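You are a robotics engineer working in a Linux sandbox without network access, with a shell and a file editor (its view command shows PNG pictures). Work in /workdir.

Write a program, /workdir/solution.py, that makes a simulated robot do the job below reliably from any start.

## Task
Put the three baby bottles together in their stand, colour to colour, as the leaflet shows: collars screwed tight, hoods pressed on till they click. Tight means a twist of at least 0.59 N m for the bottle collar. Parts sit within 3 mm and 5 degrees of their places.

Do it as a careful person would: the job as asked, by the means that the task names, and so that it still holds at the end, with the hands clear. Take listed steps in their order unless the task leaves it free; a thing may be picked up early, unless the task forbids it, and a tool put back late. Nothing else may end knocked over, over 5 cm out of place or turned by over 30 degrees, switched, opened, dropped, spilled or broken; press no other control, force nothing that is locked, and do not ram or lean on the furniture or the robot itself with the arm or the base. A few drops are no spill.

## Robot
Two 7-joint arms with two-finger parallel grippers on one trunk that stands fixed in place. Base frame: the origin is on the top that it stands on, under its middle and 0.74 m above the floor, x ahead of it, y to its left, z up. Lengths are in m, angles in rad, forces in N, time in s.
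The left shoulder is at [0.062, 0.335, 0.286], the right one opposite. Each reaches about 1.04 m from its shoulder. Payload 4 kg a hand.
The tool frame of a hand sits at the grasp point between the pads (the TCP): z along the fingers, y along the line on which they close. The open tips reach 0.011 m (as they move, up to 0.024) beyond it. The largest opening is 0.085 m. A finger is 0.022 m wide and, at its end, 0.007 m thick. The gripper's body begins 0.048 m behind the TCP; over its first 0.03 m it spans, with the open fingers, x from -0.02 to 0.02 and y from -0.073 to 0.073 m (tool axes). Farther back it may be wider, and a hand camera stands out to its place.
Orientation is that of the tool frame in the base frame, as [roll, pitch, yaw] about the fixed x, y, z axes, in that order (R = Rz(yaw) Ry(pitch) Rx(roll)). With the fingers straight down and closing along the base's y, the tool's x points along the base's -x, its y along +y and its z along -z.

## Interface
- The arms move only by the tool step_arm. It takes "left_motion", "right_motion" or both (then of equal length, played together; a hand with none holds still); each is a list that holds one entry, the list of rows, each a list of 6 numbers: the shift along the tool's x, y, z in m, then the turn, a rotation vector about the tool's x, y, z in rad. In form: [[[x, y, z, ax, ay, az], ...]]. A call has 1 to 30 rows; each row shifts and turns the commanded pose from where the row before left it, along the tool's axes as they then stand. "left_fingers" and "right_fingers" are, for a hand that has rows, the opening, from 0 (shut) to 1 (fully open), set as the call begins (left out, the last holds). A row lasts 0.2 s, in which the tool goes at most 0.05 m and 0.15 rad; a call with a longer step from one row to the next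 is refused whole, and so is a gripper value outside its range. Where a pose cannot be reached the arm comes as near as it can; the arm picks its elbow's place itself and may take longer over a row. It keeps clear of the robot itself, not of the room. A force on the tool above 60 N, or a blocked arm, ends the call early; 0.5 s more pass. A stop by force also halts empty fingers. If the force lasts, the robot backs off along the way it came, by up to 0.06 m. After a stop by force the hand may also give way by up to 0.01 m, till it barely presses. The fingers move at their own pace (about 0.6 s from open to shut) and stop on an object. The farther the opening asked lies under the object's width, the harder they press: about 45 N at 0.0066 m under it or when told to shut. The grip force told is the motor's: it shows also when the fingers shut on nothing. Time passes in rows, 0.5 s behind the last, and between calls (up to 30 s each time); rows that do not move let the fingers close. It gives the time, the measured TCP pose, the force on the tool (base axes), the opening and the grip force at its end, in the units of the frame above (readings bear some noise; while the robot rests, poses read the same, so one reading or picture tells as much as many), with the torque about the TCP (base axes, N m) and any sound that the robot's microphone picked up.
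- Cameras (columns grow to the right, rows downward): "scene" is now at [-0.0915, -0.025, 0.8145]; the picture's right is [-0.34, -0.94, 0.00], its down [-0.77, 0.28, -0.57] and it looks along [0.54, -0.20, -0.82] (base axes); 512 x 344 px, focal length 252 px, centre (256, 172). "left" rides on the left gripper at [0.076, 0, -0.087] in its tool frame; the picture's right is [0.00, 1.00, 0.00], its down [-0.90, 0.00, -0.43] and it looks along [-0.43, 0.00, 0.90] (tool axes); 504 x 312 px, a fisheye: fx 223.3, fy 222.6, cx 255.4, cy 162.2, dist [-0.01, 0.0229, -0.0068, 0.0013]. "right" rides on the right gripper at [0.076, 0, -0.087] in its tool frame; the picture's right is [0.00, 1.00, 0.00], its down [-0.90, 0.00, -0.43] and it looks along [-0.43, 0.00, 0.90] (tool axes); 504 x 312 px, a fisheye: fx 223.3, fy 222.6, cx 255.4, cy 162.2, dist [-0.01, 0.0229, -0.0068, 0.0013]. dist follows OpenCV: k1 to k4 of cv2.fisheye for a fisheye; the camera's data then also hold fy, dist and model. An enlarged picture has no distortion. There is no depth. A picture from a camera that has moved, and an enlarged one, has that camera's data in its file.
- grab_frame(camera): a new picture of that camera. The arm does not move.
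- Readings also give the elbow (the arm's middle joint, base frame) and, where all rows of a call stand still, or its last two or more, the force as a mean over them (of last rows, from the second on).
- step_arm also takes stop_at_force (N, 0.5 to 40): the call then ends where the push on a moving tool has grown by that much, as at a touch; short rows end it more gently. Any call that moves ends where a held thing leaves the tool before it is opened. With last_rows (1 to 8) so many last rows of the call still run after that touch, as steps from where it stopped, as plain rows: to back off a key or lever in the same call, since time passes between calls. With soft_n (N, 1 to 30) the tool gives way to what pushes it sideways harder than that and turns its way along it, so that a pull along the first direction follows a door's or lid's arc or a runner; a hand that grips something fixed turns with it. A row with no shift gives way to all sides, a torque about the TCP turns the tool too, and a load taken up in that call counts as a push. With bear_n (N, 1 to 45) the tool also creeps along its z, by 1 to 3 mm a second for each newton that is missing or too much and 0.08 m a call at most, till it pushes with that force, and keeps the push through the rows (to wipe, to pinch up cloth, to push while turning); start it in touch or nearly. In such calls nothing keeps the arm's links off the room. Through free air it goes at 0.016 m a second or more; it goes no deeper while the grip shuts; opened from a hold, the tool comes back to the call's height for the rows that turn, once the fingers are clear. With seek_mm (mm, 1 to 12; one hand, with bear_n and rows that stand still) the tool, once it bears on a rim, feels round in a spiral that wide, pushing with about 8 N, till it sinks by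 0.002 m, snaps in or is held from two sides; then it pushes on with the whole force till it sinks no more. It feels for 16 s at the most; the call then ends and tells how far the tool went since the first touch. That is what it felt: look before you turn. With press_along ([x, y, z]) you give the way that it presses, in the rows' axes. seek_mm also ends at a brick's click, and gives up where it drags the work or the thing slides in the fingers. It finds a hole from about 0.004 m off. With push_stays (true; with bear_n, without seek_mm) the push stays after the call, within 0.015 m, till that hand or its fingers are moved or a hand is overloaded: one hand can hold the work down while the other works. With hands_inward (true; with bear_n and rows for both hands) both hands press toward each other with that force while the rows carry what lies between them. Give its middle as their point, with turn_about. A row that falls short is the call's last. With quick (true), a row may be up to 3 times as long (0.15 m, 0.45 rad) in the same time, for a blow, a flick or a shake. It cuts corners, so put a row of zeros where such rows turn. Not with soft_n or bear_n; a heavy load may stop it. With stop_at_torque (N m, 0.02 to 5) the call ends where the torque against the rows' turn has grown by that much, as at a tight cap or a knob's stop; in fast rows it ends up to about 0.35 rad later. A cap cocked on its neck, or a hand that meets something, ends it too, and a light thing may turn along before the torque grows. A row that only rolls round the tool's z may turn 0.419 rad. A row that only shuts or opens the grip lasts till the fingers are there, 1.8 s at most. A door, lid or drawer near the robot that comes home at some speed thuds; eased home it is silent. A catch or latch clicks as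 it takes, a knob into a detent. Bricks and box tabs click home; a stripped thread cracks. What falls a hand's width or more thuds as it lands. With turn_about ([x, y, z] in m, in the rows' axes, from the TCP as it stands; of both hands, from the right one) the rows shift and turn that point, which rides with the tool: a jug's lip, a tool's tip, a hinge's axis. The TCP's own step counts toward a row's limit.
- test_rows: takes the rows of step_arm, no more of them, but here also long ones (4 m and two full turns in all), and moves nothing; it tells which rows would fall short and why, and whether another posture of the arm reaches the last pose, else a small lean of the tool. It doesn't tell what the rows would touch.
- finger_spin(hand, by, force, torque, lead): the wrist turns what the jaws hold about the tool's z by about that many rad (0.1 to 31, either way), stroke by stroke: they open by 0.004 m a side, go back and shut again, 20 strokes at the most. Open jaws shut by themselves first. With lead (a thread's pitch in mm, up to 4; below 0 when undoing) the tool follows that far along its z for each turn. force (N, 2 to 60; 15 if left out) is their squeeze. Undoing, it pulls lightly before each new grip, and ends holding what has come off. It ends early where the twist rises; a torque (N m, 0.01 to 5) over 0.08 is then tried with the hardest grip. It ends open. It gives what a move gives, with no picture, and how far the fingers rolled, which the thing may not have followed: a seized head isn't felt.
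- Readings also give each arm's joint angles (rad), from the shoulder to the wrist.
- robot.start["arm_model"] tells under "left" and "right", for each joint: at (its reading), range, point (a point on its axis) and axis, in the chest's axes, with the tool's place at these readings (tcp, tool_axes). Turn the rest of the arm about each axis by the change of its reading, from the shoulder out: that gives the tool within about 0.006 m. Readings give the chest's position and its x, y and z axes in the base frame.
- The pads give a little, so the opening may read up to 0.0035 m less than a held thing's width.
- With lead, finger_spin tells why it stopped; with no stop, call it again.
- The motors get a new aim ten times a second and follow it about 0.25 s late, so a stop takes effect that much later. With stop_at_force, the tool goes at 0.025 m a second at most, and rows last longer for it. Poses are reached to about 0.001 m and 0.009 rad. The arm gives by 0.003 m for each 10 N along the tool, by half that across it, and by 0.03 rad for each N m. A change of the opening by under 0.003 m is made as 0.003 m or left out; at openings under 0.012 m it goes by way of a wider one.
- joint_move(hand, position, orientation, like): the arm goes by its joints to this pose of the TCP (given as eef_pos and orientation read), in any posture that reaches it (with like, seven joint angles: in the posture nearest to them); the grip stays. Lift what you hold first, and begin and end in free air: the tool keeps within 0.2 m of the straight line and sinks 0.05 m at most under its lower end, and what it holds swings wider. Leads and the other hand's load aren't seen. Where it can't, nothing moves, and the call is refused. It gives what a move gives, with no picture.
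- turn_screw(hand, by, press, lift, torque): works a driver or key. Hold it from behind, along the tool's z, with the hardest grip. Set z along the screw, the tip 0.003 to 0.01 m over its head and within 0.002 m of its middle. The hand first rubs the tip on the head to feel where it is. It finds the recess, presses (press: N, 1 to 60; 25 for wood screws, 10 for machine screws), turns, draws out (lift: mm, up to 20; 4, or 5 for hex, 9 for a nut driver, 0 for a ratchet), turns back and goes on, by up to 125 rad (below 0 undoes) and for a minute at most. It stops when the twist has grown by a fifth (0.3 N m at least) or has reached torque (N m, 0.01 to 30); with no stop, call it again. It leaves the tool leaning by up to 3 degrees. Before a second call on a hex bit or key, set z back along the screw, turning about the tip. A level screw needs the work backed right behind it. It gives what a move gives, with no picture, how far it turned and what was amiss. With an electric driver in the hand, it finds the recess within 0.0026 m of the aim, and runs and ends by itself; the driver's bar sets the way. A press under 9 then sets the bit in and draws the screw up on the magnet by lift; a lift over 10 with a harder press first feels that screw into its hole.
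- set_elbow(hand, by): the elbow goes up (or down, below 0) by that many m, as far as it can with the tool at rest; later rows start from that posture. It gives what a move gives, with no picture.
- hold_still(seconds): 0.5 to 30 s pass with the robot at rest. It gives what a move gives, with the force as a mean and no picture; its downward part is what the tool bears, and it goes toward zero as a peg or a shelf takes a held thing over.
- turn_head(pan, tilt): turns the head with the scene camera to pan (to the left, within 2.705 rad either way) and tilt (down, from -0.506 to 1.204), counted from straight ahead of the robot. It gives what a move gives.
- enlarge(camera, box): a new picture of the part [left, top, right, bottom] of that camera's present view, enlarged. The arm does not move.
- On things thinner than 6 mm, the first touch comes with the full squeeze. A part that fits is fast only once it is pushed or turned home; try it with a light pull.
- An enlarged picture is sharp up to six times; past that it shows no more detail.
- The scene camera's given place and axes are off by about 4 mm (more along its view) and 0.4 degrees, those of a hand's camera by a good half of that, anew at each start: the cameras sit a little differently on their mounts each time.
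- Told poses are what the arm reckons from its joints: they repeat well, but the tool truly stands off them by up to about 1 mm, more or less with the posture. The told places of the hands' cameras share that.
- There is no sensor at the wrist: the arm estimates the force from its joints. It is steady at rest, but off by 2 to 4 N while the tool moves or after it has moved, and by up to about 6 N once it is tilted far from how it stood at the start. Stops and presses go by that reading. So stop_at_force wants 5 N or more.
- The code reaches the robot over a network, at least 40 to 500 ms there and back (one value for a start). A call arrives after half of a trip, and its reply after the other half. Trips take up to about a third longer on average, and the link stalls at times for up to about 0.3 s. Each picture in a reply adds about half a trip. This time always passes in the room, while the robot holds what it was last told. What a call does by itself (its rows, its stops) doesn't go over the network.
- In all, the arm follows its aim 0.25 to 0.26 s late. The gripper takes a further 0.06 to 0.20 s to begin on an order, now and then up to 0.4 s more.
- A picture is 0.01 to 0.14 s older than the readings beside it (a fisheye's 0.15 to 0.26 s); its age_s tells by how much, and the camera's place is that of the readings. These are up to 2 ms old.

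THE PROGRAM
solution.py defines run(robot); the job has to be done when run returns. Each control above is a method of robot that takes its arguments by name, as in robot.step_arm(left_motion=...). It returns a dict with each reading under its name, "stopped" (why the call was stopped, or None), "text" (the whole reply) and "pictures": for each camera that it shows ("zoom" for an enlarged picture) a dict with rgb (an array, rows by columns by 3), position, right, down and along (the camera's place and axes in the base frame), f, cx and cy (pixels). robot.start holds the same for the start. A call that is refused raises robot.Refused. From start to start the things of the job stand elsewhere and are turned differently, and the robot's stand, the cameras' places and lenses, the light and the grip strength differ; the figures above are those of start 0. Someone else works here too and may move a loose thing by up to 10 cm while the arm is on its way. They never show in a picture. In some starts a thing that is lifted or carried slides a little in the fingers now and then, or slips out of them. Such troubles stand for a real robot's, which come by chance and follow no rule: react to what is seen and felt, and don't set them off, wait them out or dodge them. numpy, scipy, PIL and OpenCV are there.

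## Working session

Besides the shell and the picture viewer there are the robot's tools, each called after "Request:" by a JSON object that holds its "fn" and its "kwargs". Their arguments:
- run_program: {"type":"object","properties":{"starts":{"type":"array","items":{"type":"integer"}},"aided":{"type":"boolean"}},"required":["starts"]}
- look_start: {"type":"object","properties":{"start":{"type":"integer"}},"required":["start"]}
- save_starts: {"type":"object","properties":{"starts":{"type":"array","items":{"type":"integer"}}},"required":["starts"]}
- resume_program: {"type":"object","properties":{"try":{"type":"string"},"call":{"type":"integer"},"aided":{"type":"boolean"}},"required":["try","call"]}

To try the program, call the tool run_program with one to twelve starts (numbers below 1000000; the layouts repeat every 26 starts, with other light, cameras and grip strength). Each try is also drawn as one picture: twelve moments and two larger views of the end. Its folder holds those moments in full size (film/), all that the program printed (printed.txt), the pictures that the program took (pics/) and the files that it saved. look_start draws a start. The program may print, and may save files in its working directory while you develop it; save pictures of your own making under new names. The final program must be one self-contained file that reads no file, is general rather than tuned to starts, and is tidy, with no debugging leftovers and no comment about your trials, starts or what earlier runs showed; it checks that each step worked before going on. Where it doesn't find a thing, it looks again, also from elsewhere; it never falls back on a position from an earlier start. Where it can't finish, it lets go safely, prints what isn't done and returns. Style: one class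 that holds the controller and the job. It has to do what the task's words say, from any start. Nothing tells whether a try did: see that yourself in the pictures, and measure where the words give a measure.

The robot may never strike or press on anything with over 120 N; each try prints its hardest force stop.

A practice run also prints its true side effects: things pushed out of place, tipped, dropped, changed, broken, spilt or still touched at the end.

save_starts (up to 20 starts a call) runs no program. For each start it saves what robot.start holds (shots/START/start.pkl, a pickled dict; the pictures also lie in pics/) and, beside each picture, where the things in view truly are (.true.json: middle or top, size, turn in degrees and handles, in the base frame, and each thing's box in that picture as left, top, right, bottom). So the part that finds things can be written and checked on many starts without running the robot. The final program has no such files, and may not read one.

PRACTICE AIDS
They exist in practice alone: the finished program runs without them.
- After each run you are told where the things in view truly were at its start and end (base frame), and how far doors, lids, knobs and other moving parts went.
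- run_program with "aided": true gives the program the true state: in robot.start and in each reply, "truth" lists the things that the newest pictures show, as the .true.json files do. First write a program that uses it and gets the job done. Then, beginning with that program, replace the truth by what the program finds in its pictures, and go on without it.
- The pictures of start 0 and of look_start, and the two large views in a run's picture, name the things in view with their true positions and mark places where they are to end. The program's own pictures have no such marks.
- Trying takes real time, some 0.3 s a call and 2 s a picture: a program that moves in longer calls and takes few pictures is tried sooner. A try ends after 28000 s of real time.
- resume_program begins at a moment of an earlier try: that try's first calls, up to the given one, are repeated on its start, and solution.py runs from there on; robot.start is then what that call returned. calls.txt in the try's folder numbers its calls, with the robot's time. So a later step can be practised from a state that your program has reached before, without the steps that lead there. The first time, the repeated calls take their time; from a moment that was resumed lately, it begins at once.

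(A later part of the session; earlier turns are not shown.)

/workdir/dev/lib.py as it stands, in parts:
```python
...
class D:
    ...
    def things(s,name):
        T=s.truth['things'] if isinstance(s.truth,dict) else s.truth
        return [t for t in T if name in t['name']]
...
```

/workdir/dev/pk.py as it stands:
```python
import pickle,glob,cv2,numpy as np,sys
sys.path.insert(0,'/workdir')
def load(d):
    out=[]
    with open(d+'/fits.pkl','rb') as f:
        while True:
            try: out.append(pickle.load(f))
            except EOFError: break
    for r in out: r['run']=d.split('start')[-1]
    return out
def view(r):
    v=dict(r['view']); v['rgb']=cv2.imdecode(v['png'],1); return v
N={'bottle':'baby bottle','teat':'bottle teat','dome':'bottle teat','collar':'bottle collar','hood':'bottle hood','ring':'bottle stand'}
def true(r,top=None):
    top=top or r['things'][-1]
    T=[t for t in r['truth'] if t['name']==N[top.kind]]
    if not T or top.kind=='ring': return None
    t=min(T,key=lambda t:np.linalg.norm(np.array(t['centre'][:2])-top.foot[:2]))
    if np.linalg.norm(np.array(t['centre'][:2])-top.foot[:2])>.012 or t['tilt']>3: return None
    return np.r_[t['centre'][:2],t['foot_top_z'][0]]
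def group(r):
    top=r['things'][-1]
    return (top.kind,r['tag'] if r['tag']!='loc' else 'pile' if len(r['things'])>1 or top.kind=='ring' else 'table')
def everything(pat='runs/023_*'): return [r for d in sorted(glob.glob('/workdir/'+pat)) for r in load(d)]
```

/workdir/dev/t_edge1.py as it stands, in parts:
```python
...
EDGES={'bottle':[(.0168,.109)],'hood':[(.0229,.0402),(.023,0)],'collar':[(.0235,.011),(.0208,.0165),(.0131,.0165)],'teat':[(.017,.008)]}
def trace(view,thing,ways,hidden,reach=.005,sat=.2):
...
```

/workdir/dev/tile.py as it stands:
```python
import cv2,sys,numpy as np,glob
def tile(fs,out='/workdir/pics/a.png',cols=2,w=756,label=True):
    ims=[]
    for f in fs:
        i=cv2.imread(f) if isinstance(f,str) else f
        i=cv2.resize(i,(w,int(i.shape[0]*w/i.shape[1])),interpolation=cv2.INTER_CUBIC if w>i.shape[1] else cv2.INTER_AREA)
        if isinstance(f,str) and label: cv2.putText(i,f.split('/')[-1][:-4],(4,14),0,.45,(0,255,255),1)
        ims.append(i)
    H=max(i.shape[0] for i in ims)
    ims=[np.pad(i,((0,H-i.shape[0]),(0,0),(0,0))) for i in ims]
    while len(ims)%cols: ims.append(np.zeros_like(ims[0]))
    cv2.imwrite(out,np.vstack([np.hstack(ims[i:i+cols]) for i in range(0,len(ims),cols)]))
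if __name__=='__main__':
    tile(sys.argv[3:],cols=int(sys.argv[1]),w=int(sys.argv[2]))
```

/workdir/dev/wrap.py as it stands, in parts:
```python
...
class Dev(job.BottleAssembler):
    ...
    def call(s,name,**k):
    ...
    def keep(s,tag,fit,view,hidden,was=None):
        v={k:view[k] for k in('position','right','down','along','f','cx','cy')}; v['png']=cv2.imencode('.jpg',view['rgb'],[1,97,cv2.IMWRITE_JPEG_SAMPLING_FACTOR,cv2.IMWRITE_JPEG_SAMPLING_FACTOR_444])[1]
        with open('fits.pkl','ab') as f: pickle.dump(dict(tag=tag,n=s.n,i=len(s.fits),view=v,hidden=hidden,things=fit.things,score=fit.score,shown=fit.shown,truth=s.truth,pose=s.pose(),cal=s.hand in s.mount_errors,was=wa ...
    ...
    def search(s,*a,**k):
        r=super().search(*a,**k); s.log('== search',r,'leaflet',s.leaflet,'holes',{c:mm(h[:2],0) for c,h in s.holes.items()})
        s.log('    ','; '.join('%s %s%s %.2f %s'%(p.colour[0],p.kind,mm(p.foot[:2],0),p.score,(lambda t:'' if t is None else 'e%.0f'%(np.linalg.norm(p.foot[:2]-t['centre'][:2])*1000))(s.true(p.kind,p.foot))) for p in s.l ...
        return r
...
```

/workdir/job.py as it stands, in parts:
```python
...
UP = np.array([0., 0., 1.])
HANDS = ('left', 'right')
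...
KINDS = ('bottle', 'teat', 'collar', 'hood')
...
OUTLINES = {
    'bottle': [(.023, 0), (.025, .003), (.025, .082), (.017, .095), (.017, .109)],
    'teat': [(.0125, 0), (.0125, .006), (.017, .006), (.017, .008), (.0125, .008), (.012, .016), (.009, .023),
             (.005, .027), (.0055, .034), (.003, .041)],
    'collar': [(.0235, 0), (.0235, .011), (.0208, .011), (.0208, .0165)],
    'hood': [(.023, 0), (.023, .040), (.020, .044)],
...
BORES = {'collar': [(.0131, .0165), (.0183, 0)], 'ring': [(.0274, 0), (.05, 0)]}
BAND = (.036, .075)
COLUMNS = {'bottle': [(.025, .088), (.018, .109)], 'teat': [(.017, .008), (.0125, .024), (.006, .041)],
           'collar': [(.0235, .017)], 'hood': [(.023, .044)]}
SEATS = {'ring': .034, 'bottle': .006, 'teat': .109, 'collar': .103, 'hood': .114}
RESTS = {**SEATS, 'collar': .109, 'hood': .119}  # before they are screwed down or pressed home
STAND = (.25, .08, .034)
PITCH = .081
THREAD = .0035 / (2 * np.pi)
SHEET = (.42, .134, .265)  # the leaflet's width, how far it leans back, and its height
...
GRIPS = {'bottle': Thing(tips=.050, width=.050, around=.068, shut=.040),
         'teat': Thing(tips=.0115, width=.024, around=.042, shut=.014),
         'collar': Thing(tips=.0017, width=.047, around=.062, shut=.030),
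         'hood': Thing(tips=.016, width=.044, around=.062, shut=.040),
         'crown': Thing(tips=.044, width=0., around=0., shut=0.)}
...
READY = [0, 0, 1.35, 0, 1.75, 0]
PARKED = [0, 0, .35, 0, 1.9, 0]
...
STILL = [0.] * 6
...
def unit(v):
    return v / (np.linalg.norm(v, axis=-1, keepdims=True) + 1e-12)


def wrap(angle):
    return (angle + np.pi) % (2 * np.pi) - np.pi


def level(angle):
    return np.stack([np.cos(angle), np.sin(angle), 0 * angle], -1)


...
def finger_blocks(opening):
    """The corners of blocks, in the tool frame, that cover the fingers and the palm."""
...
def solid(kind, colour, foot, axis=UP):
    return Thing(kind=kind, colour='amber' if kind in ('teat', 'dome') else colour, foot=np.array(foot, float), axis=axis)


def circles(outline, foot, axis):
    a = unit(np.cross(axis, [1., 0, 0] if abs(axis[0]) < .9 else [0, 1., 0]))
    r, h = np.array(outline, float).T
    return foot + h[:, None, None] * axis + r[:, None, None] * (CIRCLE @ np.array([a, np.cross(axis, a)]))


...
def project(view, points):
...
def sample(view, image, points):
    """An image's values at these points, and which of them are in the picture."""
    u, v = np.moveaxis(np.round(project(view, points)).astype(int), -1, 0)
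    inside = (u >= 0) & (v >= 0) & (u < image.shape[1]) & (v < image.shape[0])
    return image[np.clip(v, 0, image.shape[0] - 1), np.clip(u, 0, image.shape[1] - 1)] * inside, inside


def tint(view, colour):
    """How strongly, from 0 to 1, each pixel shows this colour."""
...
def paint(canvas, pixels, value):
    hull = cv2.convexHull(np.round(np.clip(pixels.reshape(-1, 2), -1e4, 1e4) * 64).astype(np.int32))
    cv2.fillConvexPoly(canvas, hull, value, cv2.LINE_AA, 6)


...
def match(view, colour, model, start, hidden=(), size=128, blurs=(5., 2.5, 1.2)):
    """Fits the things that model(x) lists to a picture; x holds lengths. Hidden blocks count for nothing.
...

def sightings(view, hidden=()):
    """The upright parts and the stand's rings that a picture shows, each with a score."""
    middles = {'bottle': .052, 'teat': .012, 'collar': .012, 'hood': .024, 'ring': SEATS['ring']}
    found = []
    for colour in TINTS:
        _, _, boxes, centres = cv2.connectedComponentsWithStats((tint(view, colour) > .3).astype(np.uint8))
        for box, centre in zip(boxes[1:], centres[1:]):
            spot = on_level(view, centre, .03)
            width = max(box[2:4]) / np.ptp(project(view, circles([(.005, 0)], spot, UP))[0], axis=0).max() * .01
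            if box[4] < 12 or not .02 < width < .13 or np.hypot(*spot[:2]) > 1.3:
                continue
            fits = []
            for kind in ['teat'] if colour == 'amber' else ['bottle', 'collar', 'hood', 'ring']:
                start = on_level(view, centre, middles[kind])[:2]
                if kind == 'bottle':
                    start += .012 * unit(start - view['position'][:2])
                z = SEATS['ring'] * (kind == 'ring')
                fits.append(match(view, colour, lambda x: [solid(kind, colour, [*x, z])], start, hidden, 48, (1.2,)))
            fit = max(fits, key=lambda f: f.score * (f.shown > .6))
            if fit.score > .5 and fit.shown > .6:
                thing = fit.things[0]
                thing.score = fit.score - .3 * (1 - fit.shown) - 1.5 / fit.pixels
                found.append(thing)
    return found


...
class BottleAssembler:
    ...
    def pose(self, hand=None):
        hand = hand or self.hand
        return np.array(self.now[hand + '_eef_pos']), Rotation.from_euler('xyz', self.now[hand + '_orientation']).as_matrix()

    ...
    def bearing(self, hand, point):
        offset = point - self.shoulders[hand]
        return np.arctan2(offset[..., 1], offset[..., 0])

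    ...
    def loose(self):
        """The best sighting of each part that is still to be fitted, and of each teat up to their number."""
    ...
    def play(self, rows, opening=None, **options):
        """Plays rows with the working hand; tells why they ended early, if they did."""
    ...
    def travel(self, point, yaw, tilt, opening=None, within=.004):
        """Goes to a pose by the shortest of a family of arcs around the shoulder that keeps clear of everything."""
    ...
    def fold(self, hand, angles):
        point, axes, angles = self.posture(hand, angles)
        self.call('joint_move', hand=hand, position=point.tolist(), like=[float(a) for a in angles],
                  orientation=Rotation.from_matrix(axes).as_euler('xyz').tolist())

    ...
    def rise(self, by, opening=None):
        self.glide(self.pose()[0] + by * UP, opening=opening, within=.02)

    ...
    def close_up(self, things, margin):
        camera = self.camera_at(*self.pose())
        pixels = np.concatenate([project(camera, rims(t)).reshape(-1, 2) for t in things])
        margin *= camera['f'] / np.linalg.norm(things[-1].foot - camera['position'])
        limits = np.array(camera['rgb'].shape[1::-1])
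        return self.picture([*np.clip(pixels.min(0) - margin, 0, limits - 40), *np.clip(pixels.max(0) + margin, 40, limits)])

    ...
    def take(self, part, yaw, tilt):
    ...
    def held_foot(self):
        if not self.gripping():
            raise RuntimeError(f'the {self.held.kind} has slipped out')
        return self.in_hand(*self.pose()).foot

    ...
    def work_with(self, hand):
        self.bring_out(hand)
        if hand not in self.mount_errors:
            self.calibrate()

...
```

View /workdir/pics/a.png

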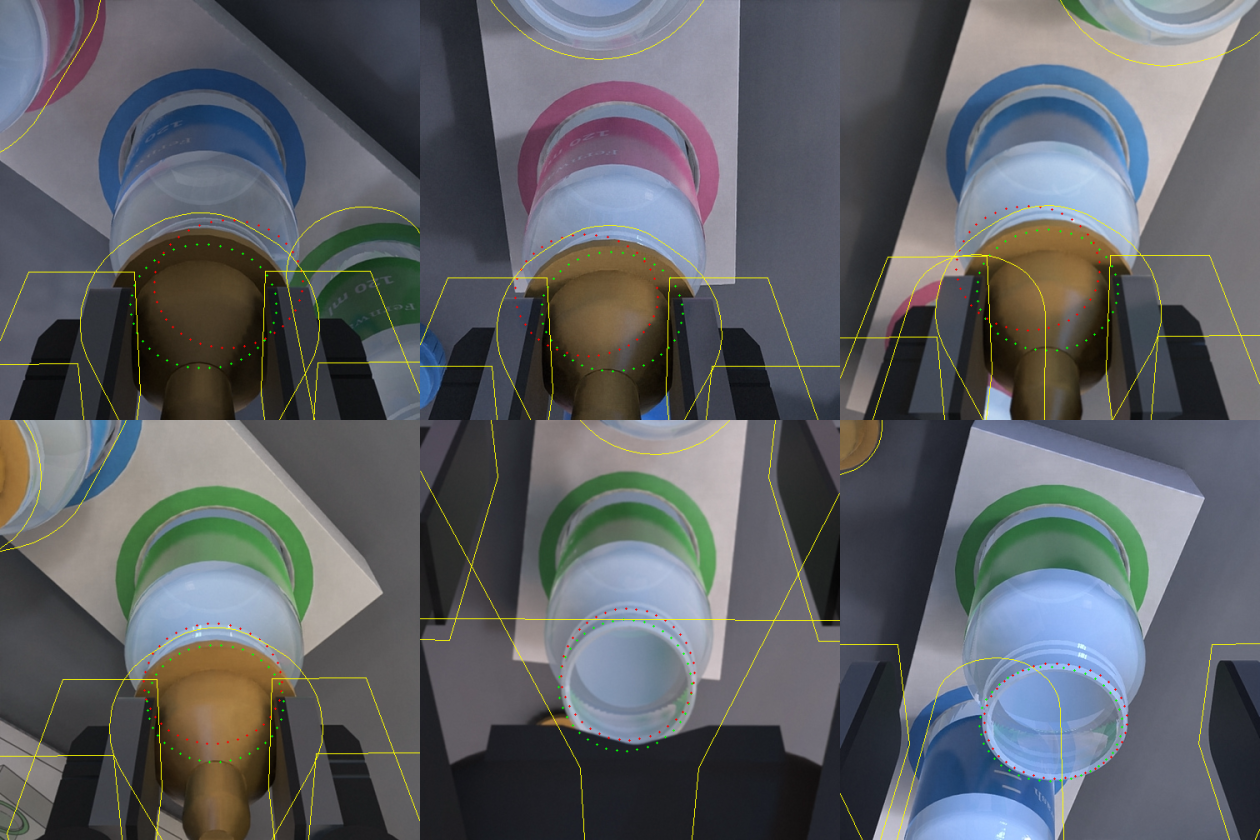

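```bash
cd /workdir/dev && cat > t_edge3.py <<'E'
import t_edge1
from t_edge1 import *
A=[r for r in everything() if r['cal'] and true(r) is not None]
def ev(kind,edges,tags):
    EDGES[kind]=edges; s=''
    for tag in tags:
        E=[]
        for r in A:
            if group(r)!=(kind,tag): continue
            top=r['things'][-1]; R=r['pose'][1]; y=R[:,1]; x=np.cross(y,-UP); ways=np.array([y,x]); v=r.setdefault('v',view(r))
            free=np.ones(v['rgb'].shape[:2],np.uint8)
            for b in r['hidden']: paint(free,project(v,b),0)
            if sample(v,free,circles(edges[:1],top.foot,UP))[0].mean()<.55: continue
            d,_=trace(v,top,ways,r['hidden']); f=(top.foot-true(r)+d@ways)*1000; E.append(f@x)
        E=np.array(E); s+=' | %s %d %.2f sd%.2f max%.1f'%(tag,len(E),E.mean(),E.std(),abs(E).max())
    print(edges,s,flush=True)
for e in ([(.0229,.0402)],[(.0229,.041)],[(.0225,.042)],[(.022,.042)],[(.0225,.043)],[(.0229,.0415),(.023,0)],[(.0229,.041),(.021,.0435)]): ev('hood',e,('table','took','pile'))
for e in ([(.0168,.109)],[(.017,.109),(.0155,.109)],[(.017,.109),(.014,.109)],[(.017,.109),(.0155,.109),(.0255,.076)],[(.0172,.109),(.016,.109)]): ev('bottle',e,('table','pile'))
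E
python3 t_edge3.py
```

```text
[(0.0229, 0.0402)]  | table 21 -0.03 sd0.68 max1.3 | took 21 -0.75 sd1.15 max3.5 | pile 28 1.18 sd1.14 max3.1
[(0.0229, 0.041)]  | table 21 0.40 sd0.72 max1.6 | took 21 0.08 sd0.89 max1.9 | pile 28 1.64 sd1.12 max4.0
[(0.0225, 0.042)]  | table 21 0.82 sd0.68 max2.4 | took 21 0.94 sd0.76 max2.1 | pile 28 1.90 sd1.26 max4.7
[(0.022, 0.042)]  | table 21 0.22 sd0.68 max1.6 | took 21 0.48 sd0.78 max2.3 | pile 28 1.30 sd1.49 max3.8
[(0.0225, 0.043)]  | table 21 1.41 sd0.73 max2.8 | took 21 1.94 sd0.59 max2.9 | pile 28 2.58 sd1.21 max5.8
[(0.0229, 0.0415), (0.023, 0)]  | table 21 1.16 sd0.48 max2.0 | took 21 0.67 sd0.49 max1.5 | pile 28 2.07 sd1.22 max4.7
[(0.0229, 0.041), (0.021, 0.0435)]  | table 21 0.30 sd0.66 max1.4 | took 21 0.90 sd0.75 max2.4 | pile 28 1.37 sd1.24 max4.1
[(0.0168, 0.109)]  | table 21 0.58 sd0.50 max1.7 | pile 26 0.40 sd0.52 max1.5
[(0.017, 0.109), (0.0155, 0.109)]  | table 21 0.54 sd0.49 max1.4 | pile 26 0.30 sd0.57 max1.3
[(0.017, 0.109), (0.014, 0.109)]  | table 21 1.49 sd1.43 max3.8 | pile 26 1.10 sd1.46 max3.7
[(0.017, 0.109), (0.0155, 0.109), (0.0255, 0.076)]  | table 21 0.51 sd0.40 max1.3 | pile 26 0.25 sd0.53 max1.3
[(0.0172, 0.109), (0.016, 0.109)]  | table 21 0.16 sd0.72 max2.7 | pile 26 -0.04 sd0.78 max2.4
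```

```bash
cd /workdir/dev && sed -i '/^for e in/d' t_edge3.py && cat >> t_edge3.py <<'E'
for e in ([(.0229,.041),(.0237,0)],[(.0229,.0412),(.024,0)],[(.0226,.0415),(.0237,0)],[(.0226,.0415),(.0235,0)],[(.0223,.0418),(.0237,0)],[(.0229,.0412),(.0235,0),(.0232,.040)]): ev('hood',e,('table','took'))
E
python3 t_edge3.py
```

```text
[(0.0229, 0.041), (0.0237, 0)]  | table 21 0.38 sd0.54 max1.3 | took 21 -0.06 sd0.60 max1.7
[(0.0229, 0.0412), (0.024, 0)]  | table 21 0.18 sd0.53 max1.1 | took 21 -0.04 sd0.50 max0.9
[(0.0226, 0.0415), (0.0237, 0)]  | table 21 0.41 sd0.53 max1.3 | took 21 0.15 sd0.53 max0.9
[(0.0226, 0.0415), (0.0235, 0)]  | table 21 0.54 sd0.53 max1.4 | took 21 0.37 sd0.51 max1.3
[(0.0223, 0.0418), (0.0237, 0)]  | table 21 0.42 sd0.51 max1.2 | took 21 0.12 sd0.53 max0.9
[(0.0229, 0.0412), (0.0235, 0), (0.0232, 0.04)]  | table 21 0.50 sd0.55 max1.5 | took 21 0.09 sd0.56 max1.4
```

```bash
cd /workdir/dev && cat > t_slide.py <<'E'
from pk import *
from job import *
import sys
for r in everything(sys.argv[1]):
    if r['tag']=='slid':
        w=r['was']; T=[t for t in r['truth'] if t['name']==N[w.kind]]
        if not T: continue
        t=min(T,key=lambda t:np.linalg.norm(np.array(t['centre'])-w.foot)); R=r['pose'][1]; y=R[:,1]; x=np.cross(y,-UP)
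        d=(np.r_[t['centre'][:2],t['foot_top_z'][0]]-w.foot)*1000
        if abs(d).max()>2.2 or t['tilt']>1: print(r['run'],r['n'],w.kind,'true slide x%.1f y%.1f z%.1f tilt %d'%(d@x,d@y,d[2],t['tilt']),'fit dz %.1f'%((r['things'][0].foot-w.foot)[2]*1000),'score %.2f'%r['score'])
E
python3 t_slide.py 'runs/023_*'; cd ..; grep -h "slid " runs/02[012]*/log.txt | awk '{x=$0; if (match(x,/x\([^)]*\)/)) print substr(x,1,110)}' | awk '{split($8,a,")"); if (a[1]>2.5||a[1]<-2.5) print}' | cut -c1-120; grep -l "slipped" runs/*/printed.txt runs/*/log.txt 2>/dev/null
```

```text
53 42 bottle true slide x2.0 y-1.6 z-0.8 tilt 1 fit dz -0.3 score 0.86
59 76 bottle true slide x2.4 y-0.6 z-0.3 tilt 0 fit dz 0.2 score 0.96
66 94 teat true slide x-0.2 y0.8 z-3.0 tilt 0 fit dz -2.6 score 0.84
76 159 teat true slide x0.7 y0.3 z-3.3 tilt 1 fit dz -1.2 score 0.81
  FIT24@89 slid amber teat s0.84 v0.78 x(-0.1 -4.9) err(-0.4 0.7) dz0.1 tilt0 3p(2.0 0.0 -3.0) 4p(2.3 0.0 -3.5
```

```bash
cd /workdir && grep -h -c "== snap" runs/02[23]*/log.txt | tr '\n' ' '; grep -h "bear=45" runs/02[23]*/log.txt | grep -c snap; grep -h "bear=45" runs/02[23]*/log.txt | grep -vc snap; cat > dev/drop.py <<'E'
from wrap import *
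class Drop(Dev):
    def run(s):
        rng=np.random.default_rng(int(abs(s.pose('left')[0][0])*1e4))
        for s.hand in HANDS: s.rise(.36-s.pose()[0][2])
        for h in HANDS: s.fold(h,READY); s.fold(h,PARKED)
        s.hand=None; s.search(s.all_found); out=[]
        for part in sorted(s.loose(),key=lambda p:-KINDS.index(p.kind)):
            try:
                seat=np.r_[s.holes['blue'][:2],SEATS[part.kind]]
                plan=s.plan(part,seat); s.work_with(plan.hand); f0=part.foot.copy(); s.take(part,plan.take,plan.tilt)
                h=rng.uniform(0,.1); s.rise(h+.002); p,R=s.pose(); way=unit((seat-p)*[1,1,0])
                z=s.held_foot()[2]; v=rng.uniform(0,.02)
                s.play([[*(v*way@R),0,0,0]]*3+[STILL]*2,GRIPS[part.kind].width+.006); s.held=None
                s.rise(.25-s.pose()[0][2]+.05); s.call('enlarge',camera=s.hand,box=[0,0,504,312])
                T=[t for t in s.truth if t['name']==N[part.kind]]; t=min(T,key=lambda t:np.linalg.norm(np.array(t['centre'])-f0))
                c=np.array(t['centre']); print(part.kind,'from %.2f'%z,'tilt',t['tilt'],'z',t['foot_top_z'],'moved %.0f'%(np.linalg.norm((c-f0)[:2])*1000))
                s.seen.append(Thing(kind=part.kind,colour=part.colour,foot=c*[1,1,0],axis=UP,score=1))
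                for dy in (0,1.2):
                    yaw=s.bearing(s.hand,c)+dy
                    s.travel(c*[1,1,0]+.11*UP-.02*level(yaw)+.03*UP*(part.kind=='bottle'),yaw,0.,.085)
                    view=s.close_up([solid(part.kind,part.colour,c*[1,1,0])],.06 if part.kind=='bottle' else .03)
                    s.keep('drop',Thing(things=[solid(part.kind,part.colour,c*[1,1,0])],score=0,shown=0),view,[s.pose()[0]+b@s.pose()[1].T for b in finger_blocks(.085)])
            except Exception as e: print('x',str(e)[:40]); s.held=None; s.rise(.05)
def run(robot): Drop(robot).run()
E
cat > solution.py <<'E'
import sys; sys.path.insert(0,'/workdir/dev')
from drop import run as go
def run(robot): go(robot)
E
```

```text
1 1 1 6 0 1 1 0 1 2 1 0 1 1 13
4
```

Request:
{"fn": "run_program", "kwargs": {"starts": [45,72], "aided": true}}

```text
start 45: the program ran to its end; ended at 328 s after 203 calls; force stops 0; side effects: none; picture: runs/024_start45/film.png
truly, at the start (base frame, m): bottle stand middle [0.396, -0.364, 0.017], turned -46.0 degrees; baby bottle middle [0.638, -0.427, 0.055], turned -91.0 degrees; bottle teat middle [0.236, -0.417, 0.021], turned -22.0 degrees; baby bottle middle [0.54, -0.359, 0.055], turned 96.0 degrees; bottle teat middle [0.346, -0.496, 0.021], turned 80.0 degrees; baby bottle middle [0.41, -0.685, 0.055], turned 25.0 degrees; bottle teat middle [0.541, -0.59, 0.021], turned -160.0 degrees; bottle collar middle [0.391, -0.554, 0.009], turned -138.0 degrees; bottle hood middle [0.132, -0.112, 0.022], turned 166.0 degrees; bottle collar middle [0.209, -0.07, 0.009], turned 18.0 degrees; bottle hood middle [0.216, -0.182, 0.022], turned -23.0 degrees; bottle collar middle [0.375, -0.226, 0.009], turned 142.0 degrees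; bottle hood middle [0.085, -0.211, 0.022], turned -133.0 degrees; bottle leaflet middle [0.664, -0.239, 0.133], turned -44.0 degrees
truly, at the end (base frame, m): bottle stand middle [0.396, -0.364, 0.017], turned -46.0 degrees; baby bottle middle [0.63, -0.424, 0.055], turned -87.0 degrees; bottle teat middle [0.237, -0.415, 0.021], turned -19.0 degrees; baby bottle middle [0.54, -0.359, 0.055], turned 103.0 degrees; bottle teat middle [0.299, -0.594, 0.021], turned 84.0 degrees; baby bottle middle [0.407, -0.679, 0.055], turned 29.0 degrees; bottle teat middle [0.562, -0.537, 0.011], turned 113.0 degrees; bottle collar middle [0.379, -0.561, 0.009], turned -138.0 degrees; bottle hood middle [0.192, -0.158, 0.022], turned -60.0 degrees; bottle collar middle [0.242, -0.079, 0.009], turned 154.0 degrees; bottle hood middle [0.374, -0.156, 0.024], turned -65.0 degrees; bottle collar middle [0.433, -0.274, 0.009], turned 150.0 degrees; bottle hood middle [0.085, -0.211, 0.022], turned -133.0 degrees
hood from 0.09 tilt 180 z [0.0, 0.044] moved 77
hood from 0.15 tilt 180 z [0.0, 0.044] moved 33
x the green collar was not where it had be
collar from 0.14 tilt 0 z [0.0, 0.017] moved 18
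x the green collar was not where it had be
collar from 0.15 tilt 180 z [0.0, 0.017] moved 34
teat from 0.13 tilt 0 z [0.0, 0.041] moved 113
teat from 0.12 tilt 113 z [-0.019, 0.041] moved 52
teat from 0.09 tilt 0 z [0.0, 0.041] moved 3
x the arm fell 13 mm short
bottle from 0.09 tilt 0 z [0.0, 0.109] moved 9
bottle from 0.16 tilt 0 z [0.0, 0.109] moved 4
bottle from 0.14 tilt 0 z [0.0, 0.109] moved 13

start 72: the program crashed; ended at 252 s after 159 calls; force stops 0; side effects: none; picture: runs/024_start72/film.png
truly, at the start (base frame, m): bottle stand middle [0.555, 0.436, 0.017], turned -132.0 degrees; baby bottle middle [0.668, 0.262, 0.055], turned 30.0 degrees; bottle teat middle [0.55, 0.08, 0.021], turned 149.0 degrees; baby bottle middle [0.62, 0.349, 0.055], turned -131.0 degrees; bottle teat middle [0.756, 0.39, 0.021], turned -113.0 degrees; baby bottle middle [0.72, 0.567, 0.055], turned -85.0 degrees; bottle teat middle [0.544, 0.274, 0.021], turned -57.0 degrees; bottle collar middle [0.471, 0.239, 0.009], turned 142.0 degrees; bottle hood middle [0.237, 0.357, 0.022], turned 177.0 degrees; bottle collar middle [0.343, 0.059, 0.009], turned 18.0 degrees; bottle hood middle [0.393, 0.14, 0.022], turned 58.0 degrees; bottle collar middle [0.359, 0.223, 0.009], turned 65.0 degrees; bottle hood middle [0.613, 0.142, 0.022], turned -26.0 degrees; bottle leaflet middle [0.392, 0.598, 0.133], turned 59.0 degrees
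truly, at the end (base frame, m): 
hood from 0.12 tilt 90 z [-0.008, 0.055] moved 44
x the arm fell 57 mm short
hood from 0.10 tilt 90 z [-0.006, 0.054] moved 35
hood from 0.15 tilt 0 z [0.0, 0.044] moved 16
collar from 0.07 tilt 0 z [0.0, 0.017] moved 4
collar from 0.07 tilt 0 z [0.067, 0.084] moved 9
collar from 0.07 tilt 0 z [0.0, 0.017] moved 9
teat from 0.10 tilt 0 z [0.0, 0.041] moved 9
teat from 0.15 tilt 0 z [0.0, 0.041] moved 11
x the arm fell 69 mm short
Traceback (most recent call last):
  File "/workdir/dev/drop.py", line 15, in run
    s.rise(.25-s.pose()[0][2]+.05); s.call('enlarge',camera=s.hand,box=[0,0,504,312])
    ~~~~~~^^^^^^^^^^^^^^^^^^^^^^^^
  File "/workdir/job.py", line 652, in rise
    self.glide(self.pose()[0] + by * UP, opening=opening, within=.02)
    ~~~~~~~~~~^^^^^^^^^^^^^^^^^^^^^^^^^^^^^^^^^^^^^^^^^^^^^^^^^^^^^^^
  File "/workdir/job.py", line 588, in glide
    raise RuntimeError(f'the arm fell {miss * 1000:.0f} mm short')
RuntimeError: the arm fell 69 mm short

During handling of the above exception, another exception occurred:

Traceback (most recent call last):
  File "solution.py", line 3, in run
    def run(robot): go(robot)
                    ~~^^^^^^^
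  File "/workdir/dev/drop.py", line 25, in run
    def run(robot): Drop(robot).run()
                    ~~~~~~~~~~~~~~~^^
  File "/workdir/dev/drop.py", line 24, in run
    except Exception as e: print('x',str(e)[:40]); s.held=None; s.rise(.05)
                                                                ~~~~~~^^^^^
  File "/workdir/job.py", line 652, in rise
    self.glide(self.pose()[0] + by * UP, opening=opening, within=.02)
    ~~~~~~~~~~^^^^^^^^^^^^^^^^^^^^^^^^^^^^^^^^^^^^^^^^^^^^^^^^^^^^^^^
  File "/workdir/job.py", line 588, in glide
    raise RuntimeError(f'the arm fell {miss * 1000:.0f} mm short')
RuntimeError: the arm fell 42 mm short
```

```bash
cd /workdir/dev && python3 - <<'E'
from pk import *
from tile import tile
ims=[]
for r in everything('runs/024_*'):
    if r['tag']=='drop':
        top=r['things'][-1]; t=min([t for t in r['truth'] if t['name']==N[top.kind]],key=lambda t:np.linalg.norm(np.array(t['centre'])-top.foot))
        if t['tilt']>5 or top.kind=='hood':
            im=view(r)['rgb'][...,::-1].copy(); cv2.putText(im,'%s %d'%(top.kind,t['tilt']),(5,30),0,1,(0,255,255),2); ims.append(im)
tile(ims,cols=5,w=290)
E
```

```text
(no output)
```

View /workdir/pics/a.png

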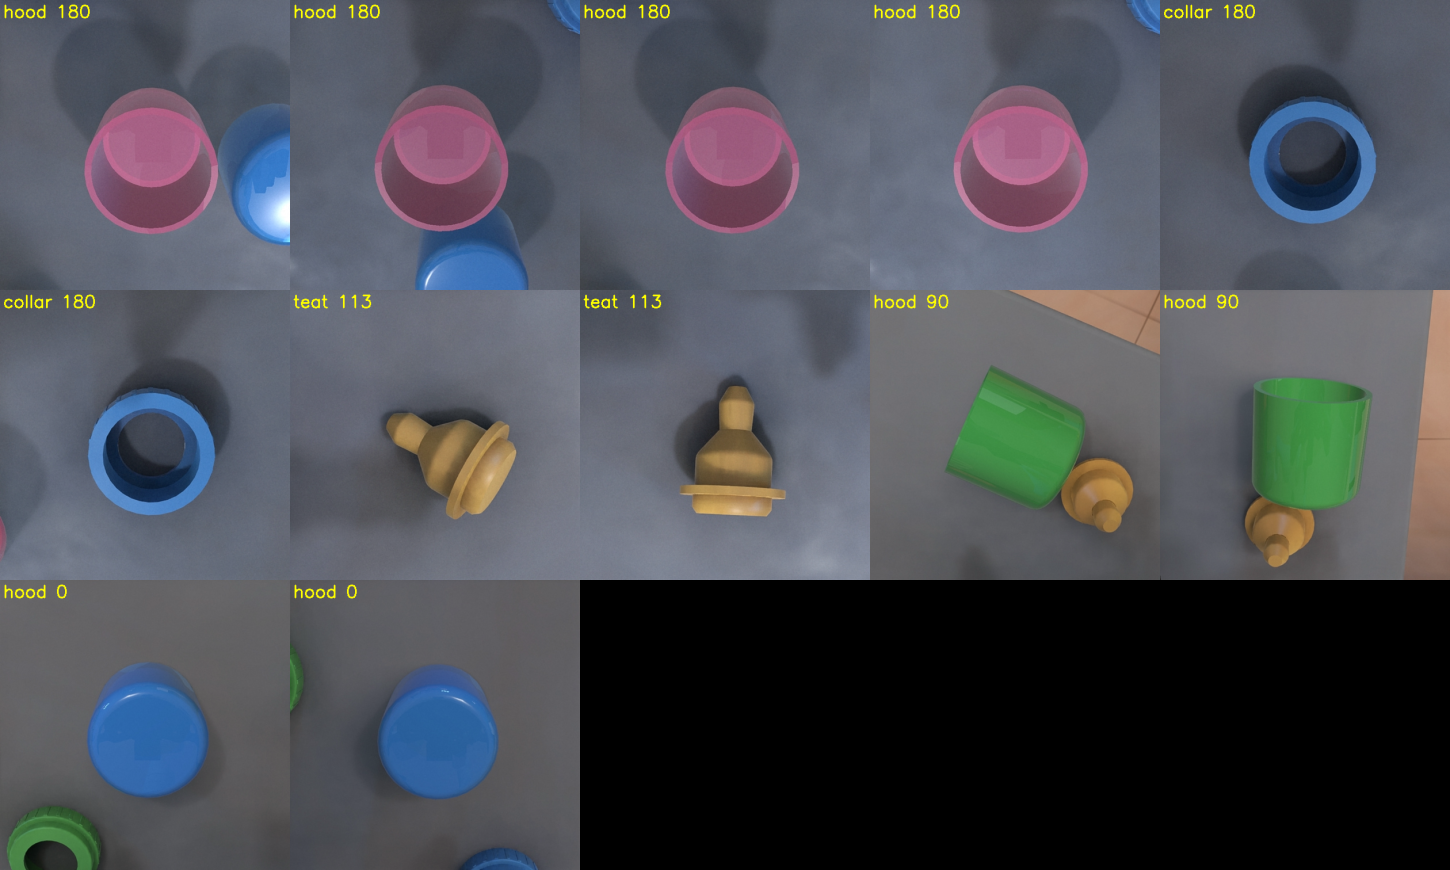

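```bash
cd /workdir && python3 - <<'E'
s=open('job.py').read()
s=s.replace("""BAND = (.036, .075)
""","""BAND = (.036, .075)
# The circles that show as sharp edges to a camera on the side of a part's top, and on the side of its foot.
NECK = [(.017, .109), (.0155, .109), (.0255, .076)]
EDGES = {'bottle': (NECK, NECK), 'teat': ([(.017, .008)], [(.017, .006)]),
         'collar': ([(.0235, .011), (.0208, .0165), (.0131, .0165)], [(.0235, 0), (.0183, 0)]),
         'hood': ([(.0227, .0414), (.0239, 0)], [(.0233, 0), (.0214, 0), (.0205, .0425)])}
LYING = {'bottle': np.pi / 2, 'teat': 1.97, 'collar': np.pi / 2, 'hood': np.pi / 2}  # the lean of a part on its side
""")
s=s.replace("""def circles(outline, foot, axis):""","""def height(kind):
    return OUTLINES[kind][-1][1]


def middle_of(thing):
    return thing.foot + thing.axis * height(thing.kind) / 2


def resting(kind, colour, spot, lean=0., heading=0.):
    \"\"\"A part with its middle over a spot that it rests on, its top leaning toward a heading.\"\"\"
    axis = UP * np.cos(lean) + level(heading) * np.sin(lean)
    rise = max(r * np.sin(lean) - z * axis[2] for r, z in OUTLINES[kind])
    return solid(kind, colour, spot - axis * [1, 1, 0] * height(kind) / 2 + rise * UP, axis)


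def circles(outline, foot, axis):""")
s=s.replace("""def sightings(view, hidden=()):""","""def trace(view, thing, ways, hidden):
    \"\"\"Shifts a part a little, along two ways, onto the picture's edges; also gives how sharp these are, from 0 to 1.\"\"\"
    blur = .00025 * view['f'] / np.linalg.norm(thing.foot - view['position'])
    planes = cv2.split(cv2.GaussianBlur(np.log(view['rgb'].astype(np.float32) + 20), (0, 0), blur))
    free = np.ones(planes[0].shape, np.uint8)
    for block in hidden:
        paint(free, project(view, block), 0)
    edges = EDGES[thing.kind][int((view['position'] - middle_of(thing)) @ thing.axis < 0)]
    sides = np.array([circles([(r + d, z) for r, z in edges], thing.foot, thing.axis).reshape(-1, 3) for d in (-.0004, .0004)])
    shift = np.zeros(3)
    for step in (.0004, .0001):
        shifts = shift + step * np.array(list(product(range(-12, 13), repeat=2))) @ ways
        points = sides[:, None] + shifts[:, None]
        contrast = np.linalg.norm([np.subtract(*sample(view, plane, points)[0]) for plane in planes], axis=0)
        shown = sample(view, free, points)[0].all(0)
        sharpness = (np.tanh(contrast / .2) * shown).sum(1) / (shown.sum(1) + 5)
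        shift = shifts[sharpness.argmax()]
    return solid(thing.kind, thing.colour, thing.foot + shift, thing.axis), sharpness.max()


def tipped_fits(view, kind, colour, spot, hidden, size):
    \"\"\"Fits of a part that is upside down at a spot, and of one that lies there, headed one way and the other.\"\"\"
    def lying(x):
        return [resting(kind, colour, [*x[:2], spot[2]], LYING[kind], x[2] / .02)]

    rough = max((match(view, colour, lying, [*spot[:2], .02 * a], hidden, 40, (2., 1.2)) for a in np.arange(8) * np.pi / 4),
                key=lambda f: f.score)
    fits = [match(view, colour, lying, rough.x + [0, 0, .02 * a], hidden, size, (2.5, 1.2)) for a in (0, np.pi)]
    if kind in ('collar', 'hood'):
        fits.append(match(view, colour, lambda x: [resting(kind, colour, [*x, spot[2]], np.pi)], spot[:2], hidden, size))
    return fits


def sightings(view, hidden=()):""")
open('job.py','w').write(s)
E
cd dev && cat > t_id.py <<'E'
from pk import *
from job import *
import time,sys
A=[r for r in everything(sys.argv[1]) if r['tag']=='drop']+[r for r in everything() if r['cal'] and group(r) in(('hood','table'),('collar','table'))][::int(sys.argv[2])]
for r in A:
    top=r['things'][-1]; t=min([t for t in r['truth'] if t['name']==N[top.kind]],key=lambda t:np.linalg.norm(np.array(t['centre'])-top.foot))
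    if t['tilt']<5 and top.kind in('teat','bottle'): continue
    v=view(r); t0=time.time(); spot=top.foot+[.004,-.003,0]
    F=[match(v,top.colour,lambda x:[resting(top.kind,top.colour,[*x,0])],spot[:2],r['hidden'])]+tipped_fits(v,top.kind,top.colour,spot,r['hidden'],128)
    print(top.colour[0],top.kind,t['tilt'],t['yaw'],' | '.join('%.2f %.2f'%(f.score,trace(v,f.things[0],np.eye(3)[:2],r['hidden'])[1])+(' h%d'%np.degrees(wrap(f.x[2]/.02)) if len(f.x)>2 and t['tilt'] in range(60,130) else '') for f in F),'%.1fs'%(time.time()-t0))
E
python3 t_id.py 'runs/024_*' 2
```

```text
p hood 180 -60.0 0.92 0.47 | 0.81 0.21 | 0.80 0.20 | 0.94 0.53 0.3s
p hood 180 -60.0 0.93 0.46 | 0.82 0.21 | 0.81 0.21 | 0.95 0.57 0.3s
b hood 180 -60.0 0.00 0.47 | 0.00 0.20 | 0.00 0.20 | 0.00 0.54 0.2s
b hood 180 -60.0 0.00 0.45 | 0.00 0.19 | 0.00 0.23 | 0.00 0.57 0.2s
p collar 0 -138.0 0.92 0.92 | 0.42 0.35 | 0.40 0.33 | 0.68 0.55 0.4s
p collar 0 -138.0 0.88 0.87 | 0.45 0.36 | 0.44 0.38 | 0.71 0.55 0.4s
b collar 180 154.0 0.70 0.51 | 0.46 0.39 | 0.45 0.36 | 0.92 0.93 0.4s
b collar 180 154.0 0.70 0.51 | 0.46 0.40 | 0.45 0.35 | 0.92 0.93 0.4s
a teat 113 113.0 0.65 0.44 | 0.96 0.51 h44 | 0.56 0.44 h-111 0.2s
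a teat 113 113.0 0.61 0.45 | 0.96 0.34 h43 | 0.50 0.52 h-143 0.2s
g hood 90 -50.0 0.81 0.34 | 0.96 0.27 h-139 | 0.93 0.31 h41 | 0.79 0.36 0.3s
g hood 90 -50.0 0.84 0.39 | 0.94 0.39 h-139 | 0.91 0.41 h40 | 0.83 0.35 0.3s
b hood 0 59.0 0.94 0.57 | 0.81 0.19 | 0.79 0.19 | 0.89 0.46 0.3s
b hood 0 59.0 0.95 0.56 | 0.80 0.18 | 0.78 0.18 | 0.90 0.45 0.3s
p collar 0 149.0 0.91 0.88 | 0.41 0.29 | 0.39 0.30 | 0.67 0.49 0.4s
p collar 0 149.0 0.88 0.92 | 0.44 0.35 | 0.43 0.36 | 0.68 0.53 0.4s
g collar 0 64.0 0.00 0.05 | 0.60 0.43 | 0.56 0.35 | 0.00 0.05 0.3s
g collar 0 64.0 0.00 0.06 | 0.59 0.58 | 0.57 0.43 | 0.00 0.09 0.4s
b collar 0 18.0 0.18 0.18 | 0.51 0.40 | 0.53 0.39 | 0.22 0.15 0.4s
b collar 0 18.0 0.23 0.16 | 0.35 0.35 | 0.35 0.31 | 0.18 0.14 0.4s
b collar 0 92.0 0.83 0.88 | 0.59 0.48 | 0.58 0.48 | 0.69 0.53 0.4s
p collar 0 -41.0 0.91 0.91 | 0.55 0.44 | 0.55 0.45 | 0.66 0.52 0.4s
g hood 0 130.0 0.82 0.58 | 0.75 0.19 | 0.73 0.22 | 0.78 0.50 0.3s
b collar 0 -47.0 0.87 0.88 | 0.58 0.43 | 0.57 0.46 | 0.66 0.53 0.4s
g collar 0 -16.0 0.89 0.85 | 0.40 0.36 | 0.39 0.38 | 0.67 0.50 0.4s
b hood 0 131.0 0.96 0.63 | 0.79 0.18 | 0.77 0.16 | 0.91 0.47 0.3s
g hood 0 31.0 0.77 0.54 | 0.74 0.17 | 0.73 0.19 | 0.74 0.49 0.3s
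g collar 0 -40.0 0.92 0.86 | 0.36 0.26 | 0.34 0.27 | 0.71 0.42 0.4s
g hood 0 -12.0 0.93 0.60 | 0.79 0.23 | 0.78 0.24 | 0.88 0.43 0.3s
b hood 0 -151.0 0.98 0.60 | 0.83 0.28 | 0.82 0.26 | 0.93 0.45 0.3s
b collar 0 83.0 0.89 0.91 | 0.54 0.40 | 0.53 0.41 | 0.66 0.54 0.4s
g hood 0 112.0 0.90 0.56 | 0.76 0.20 | 0.75 0.21 | 0.85 0.50 0.3s
p hood 0 -46.0 0.90 0.54 | 0.80 0.19 | 0.78 0.17 | 0.87 0.49 0.3s
g collar 0 162.0 0.89 0.87 | 0.54 0.41 | 0.53 0.42 | 0.64 0.53 0.4s
p hood 0 -36.0 0.95 0.50 | 0.80 0.14 | 0.78 0.15 | 0.90 0.42 0.3s
g hood 0 -101.0 0.95 0.59 | 0.79 0.17 | 0.77 0.15 | 0.90 0.45 0.3s
g collar 0 65.0 0.93 0.87 | 0.53 0.35 | 0.52 0.34 | 0.64 0.48 0.4s
b collar 0 18.0 0.91 0.88 | 0.54 0.37 | 0.53 0.37 | 0.64 0.50 0.4s
b hood 0 58.0 0.95 0.58 | 0.79 0.16 | 0.77 0.16 | 0.90 0.47 0.3s
b collar 0 -110.0 0.88 0.89 | 0.56 0.40 | 0.55 0.40 | 0.65 0.51 0.4s
g collar 0 -162.0 0.92 0.86 | 0.45 0.36 | 0.44 0.35 | 0.65 0.49 0.4s
g hood 0 79.0 0.98 0.51 | 0.90 0.32 | 0.87 0.31 | 0.98 0.49 0.3s
p hood 0 9.0 0.94 0.61 | 0.79 0.21 | 0.77 0.22 | 0.89 0.48 0.3s
```

```bash
cd /workdir/dev && cat > t_z.py <<'E'
from pk import *
from job import *
import job,collections
A=everything(); R=collections.defaultdict(list)
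for r in A:
    top=r['things'][-1]
    if top.kind=='ring':
        v=view(r); im=cv2.GaussianBlur(np.log(v['rgb'].astype(np.float32)+20),(0,0),1); rs=np.arange(.022,.038,.0001)
        P=circles([(a,0) for a in rs],top.foot,UP); t=sample(v,tint(v,top.colour),P)[0].mean(1); on=rs[t>t.max()/2]; R[r['run']].append((on.min(),on.max(),r['score']))
for k,L in R.items(): print(k,(np.median(L,0)*[1000,1000,1]).round(2))
for kind in('collar','hood'):
  E=collections.defaultdict(list)
  for r in A:
    t=true(r)
    if t is None or group(r)!=(kind,'pile') or not r['cal']: continue
    v=view(r); top=r['things'][-1]; ray=unit(middle_of(top)-v['position']); ray/=ray[2]; zs=RESTS[kind]+np.arange(-.012,.007,.002)
    S=[trace(v,solid(kind,top.colour,top.foot+ray*(z-top.foot[2])),np.eye(3)[:2],r['hidden'])[1] for z in zs]
    E[round(t[2],3)].append(zs[np.argmax(S)])
  for k,L in sorted(E.items()): print(kind,k,len(L),(np.percentile(L,[0,10,50,90,100])*1000).round(0))
E
python3 t_z.py
```

```text
53 [27.8  34.3   0.95]
55 [27.5  33.8   0.87]
59 [27.6  33.9   0.89]
62 [27.6  33.6   0.85]
66 [27.7  33.7   0.85]
68 [26.8  32.9   0.66]
72 [27.6  33.7   0.86]
76 [27.6  33.9   0.88]
collar 0.103 42 [ 97. 101. 103. 105. 105.]
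collar 0.109 42 [105. 105. 109. 109. 111.]
hood 0.114 14 [113. 115. 117. 119. 119.]
hood 0.115 14 [115. 115. 119. 121. 121.]
```

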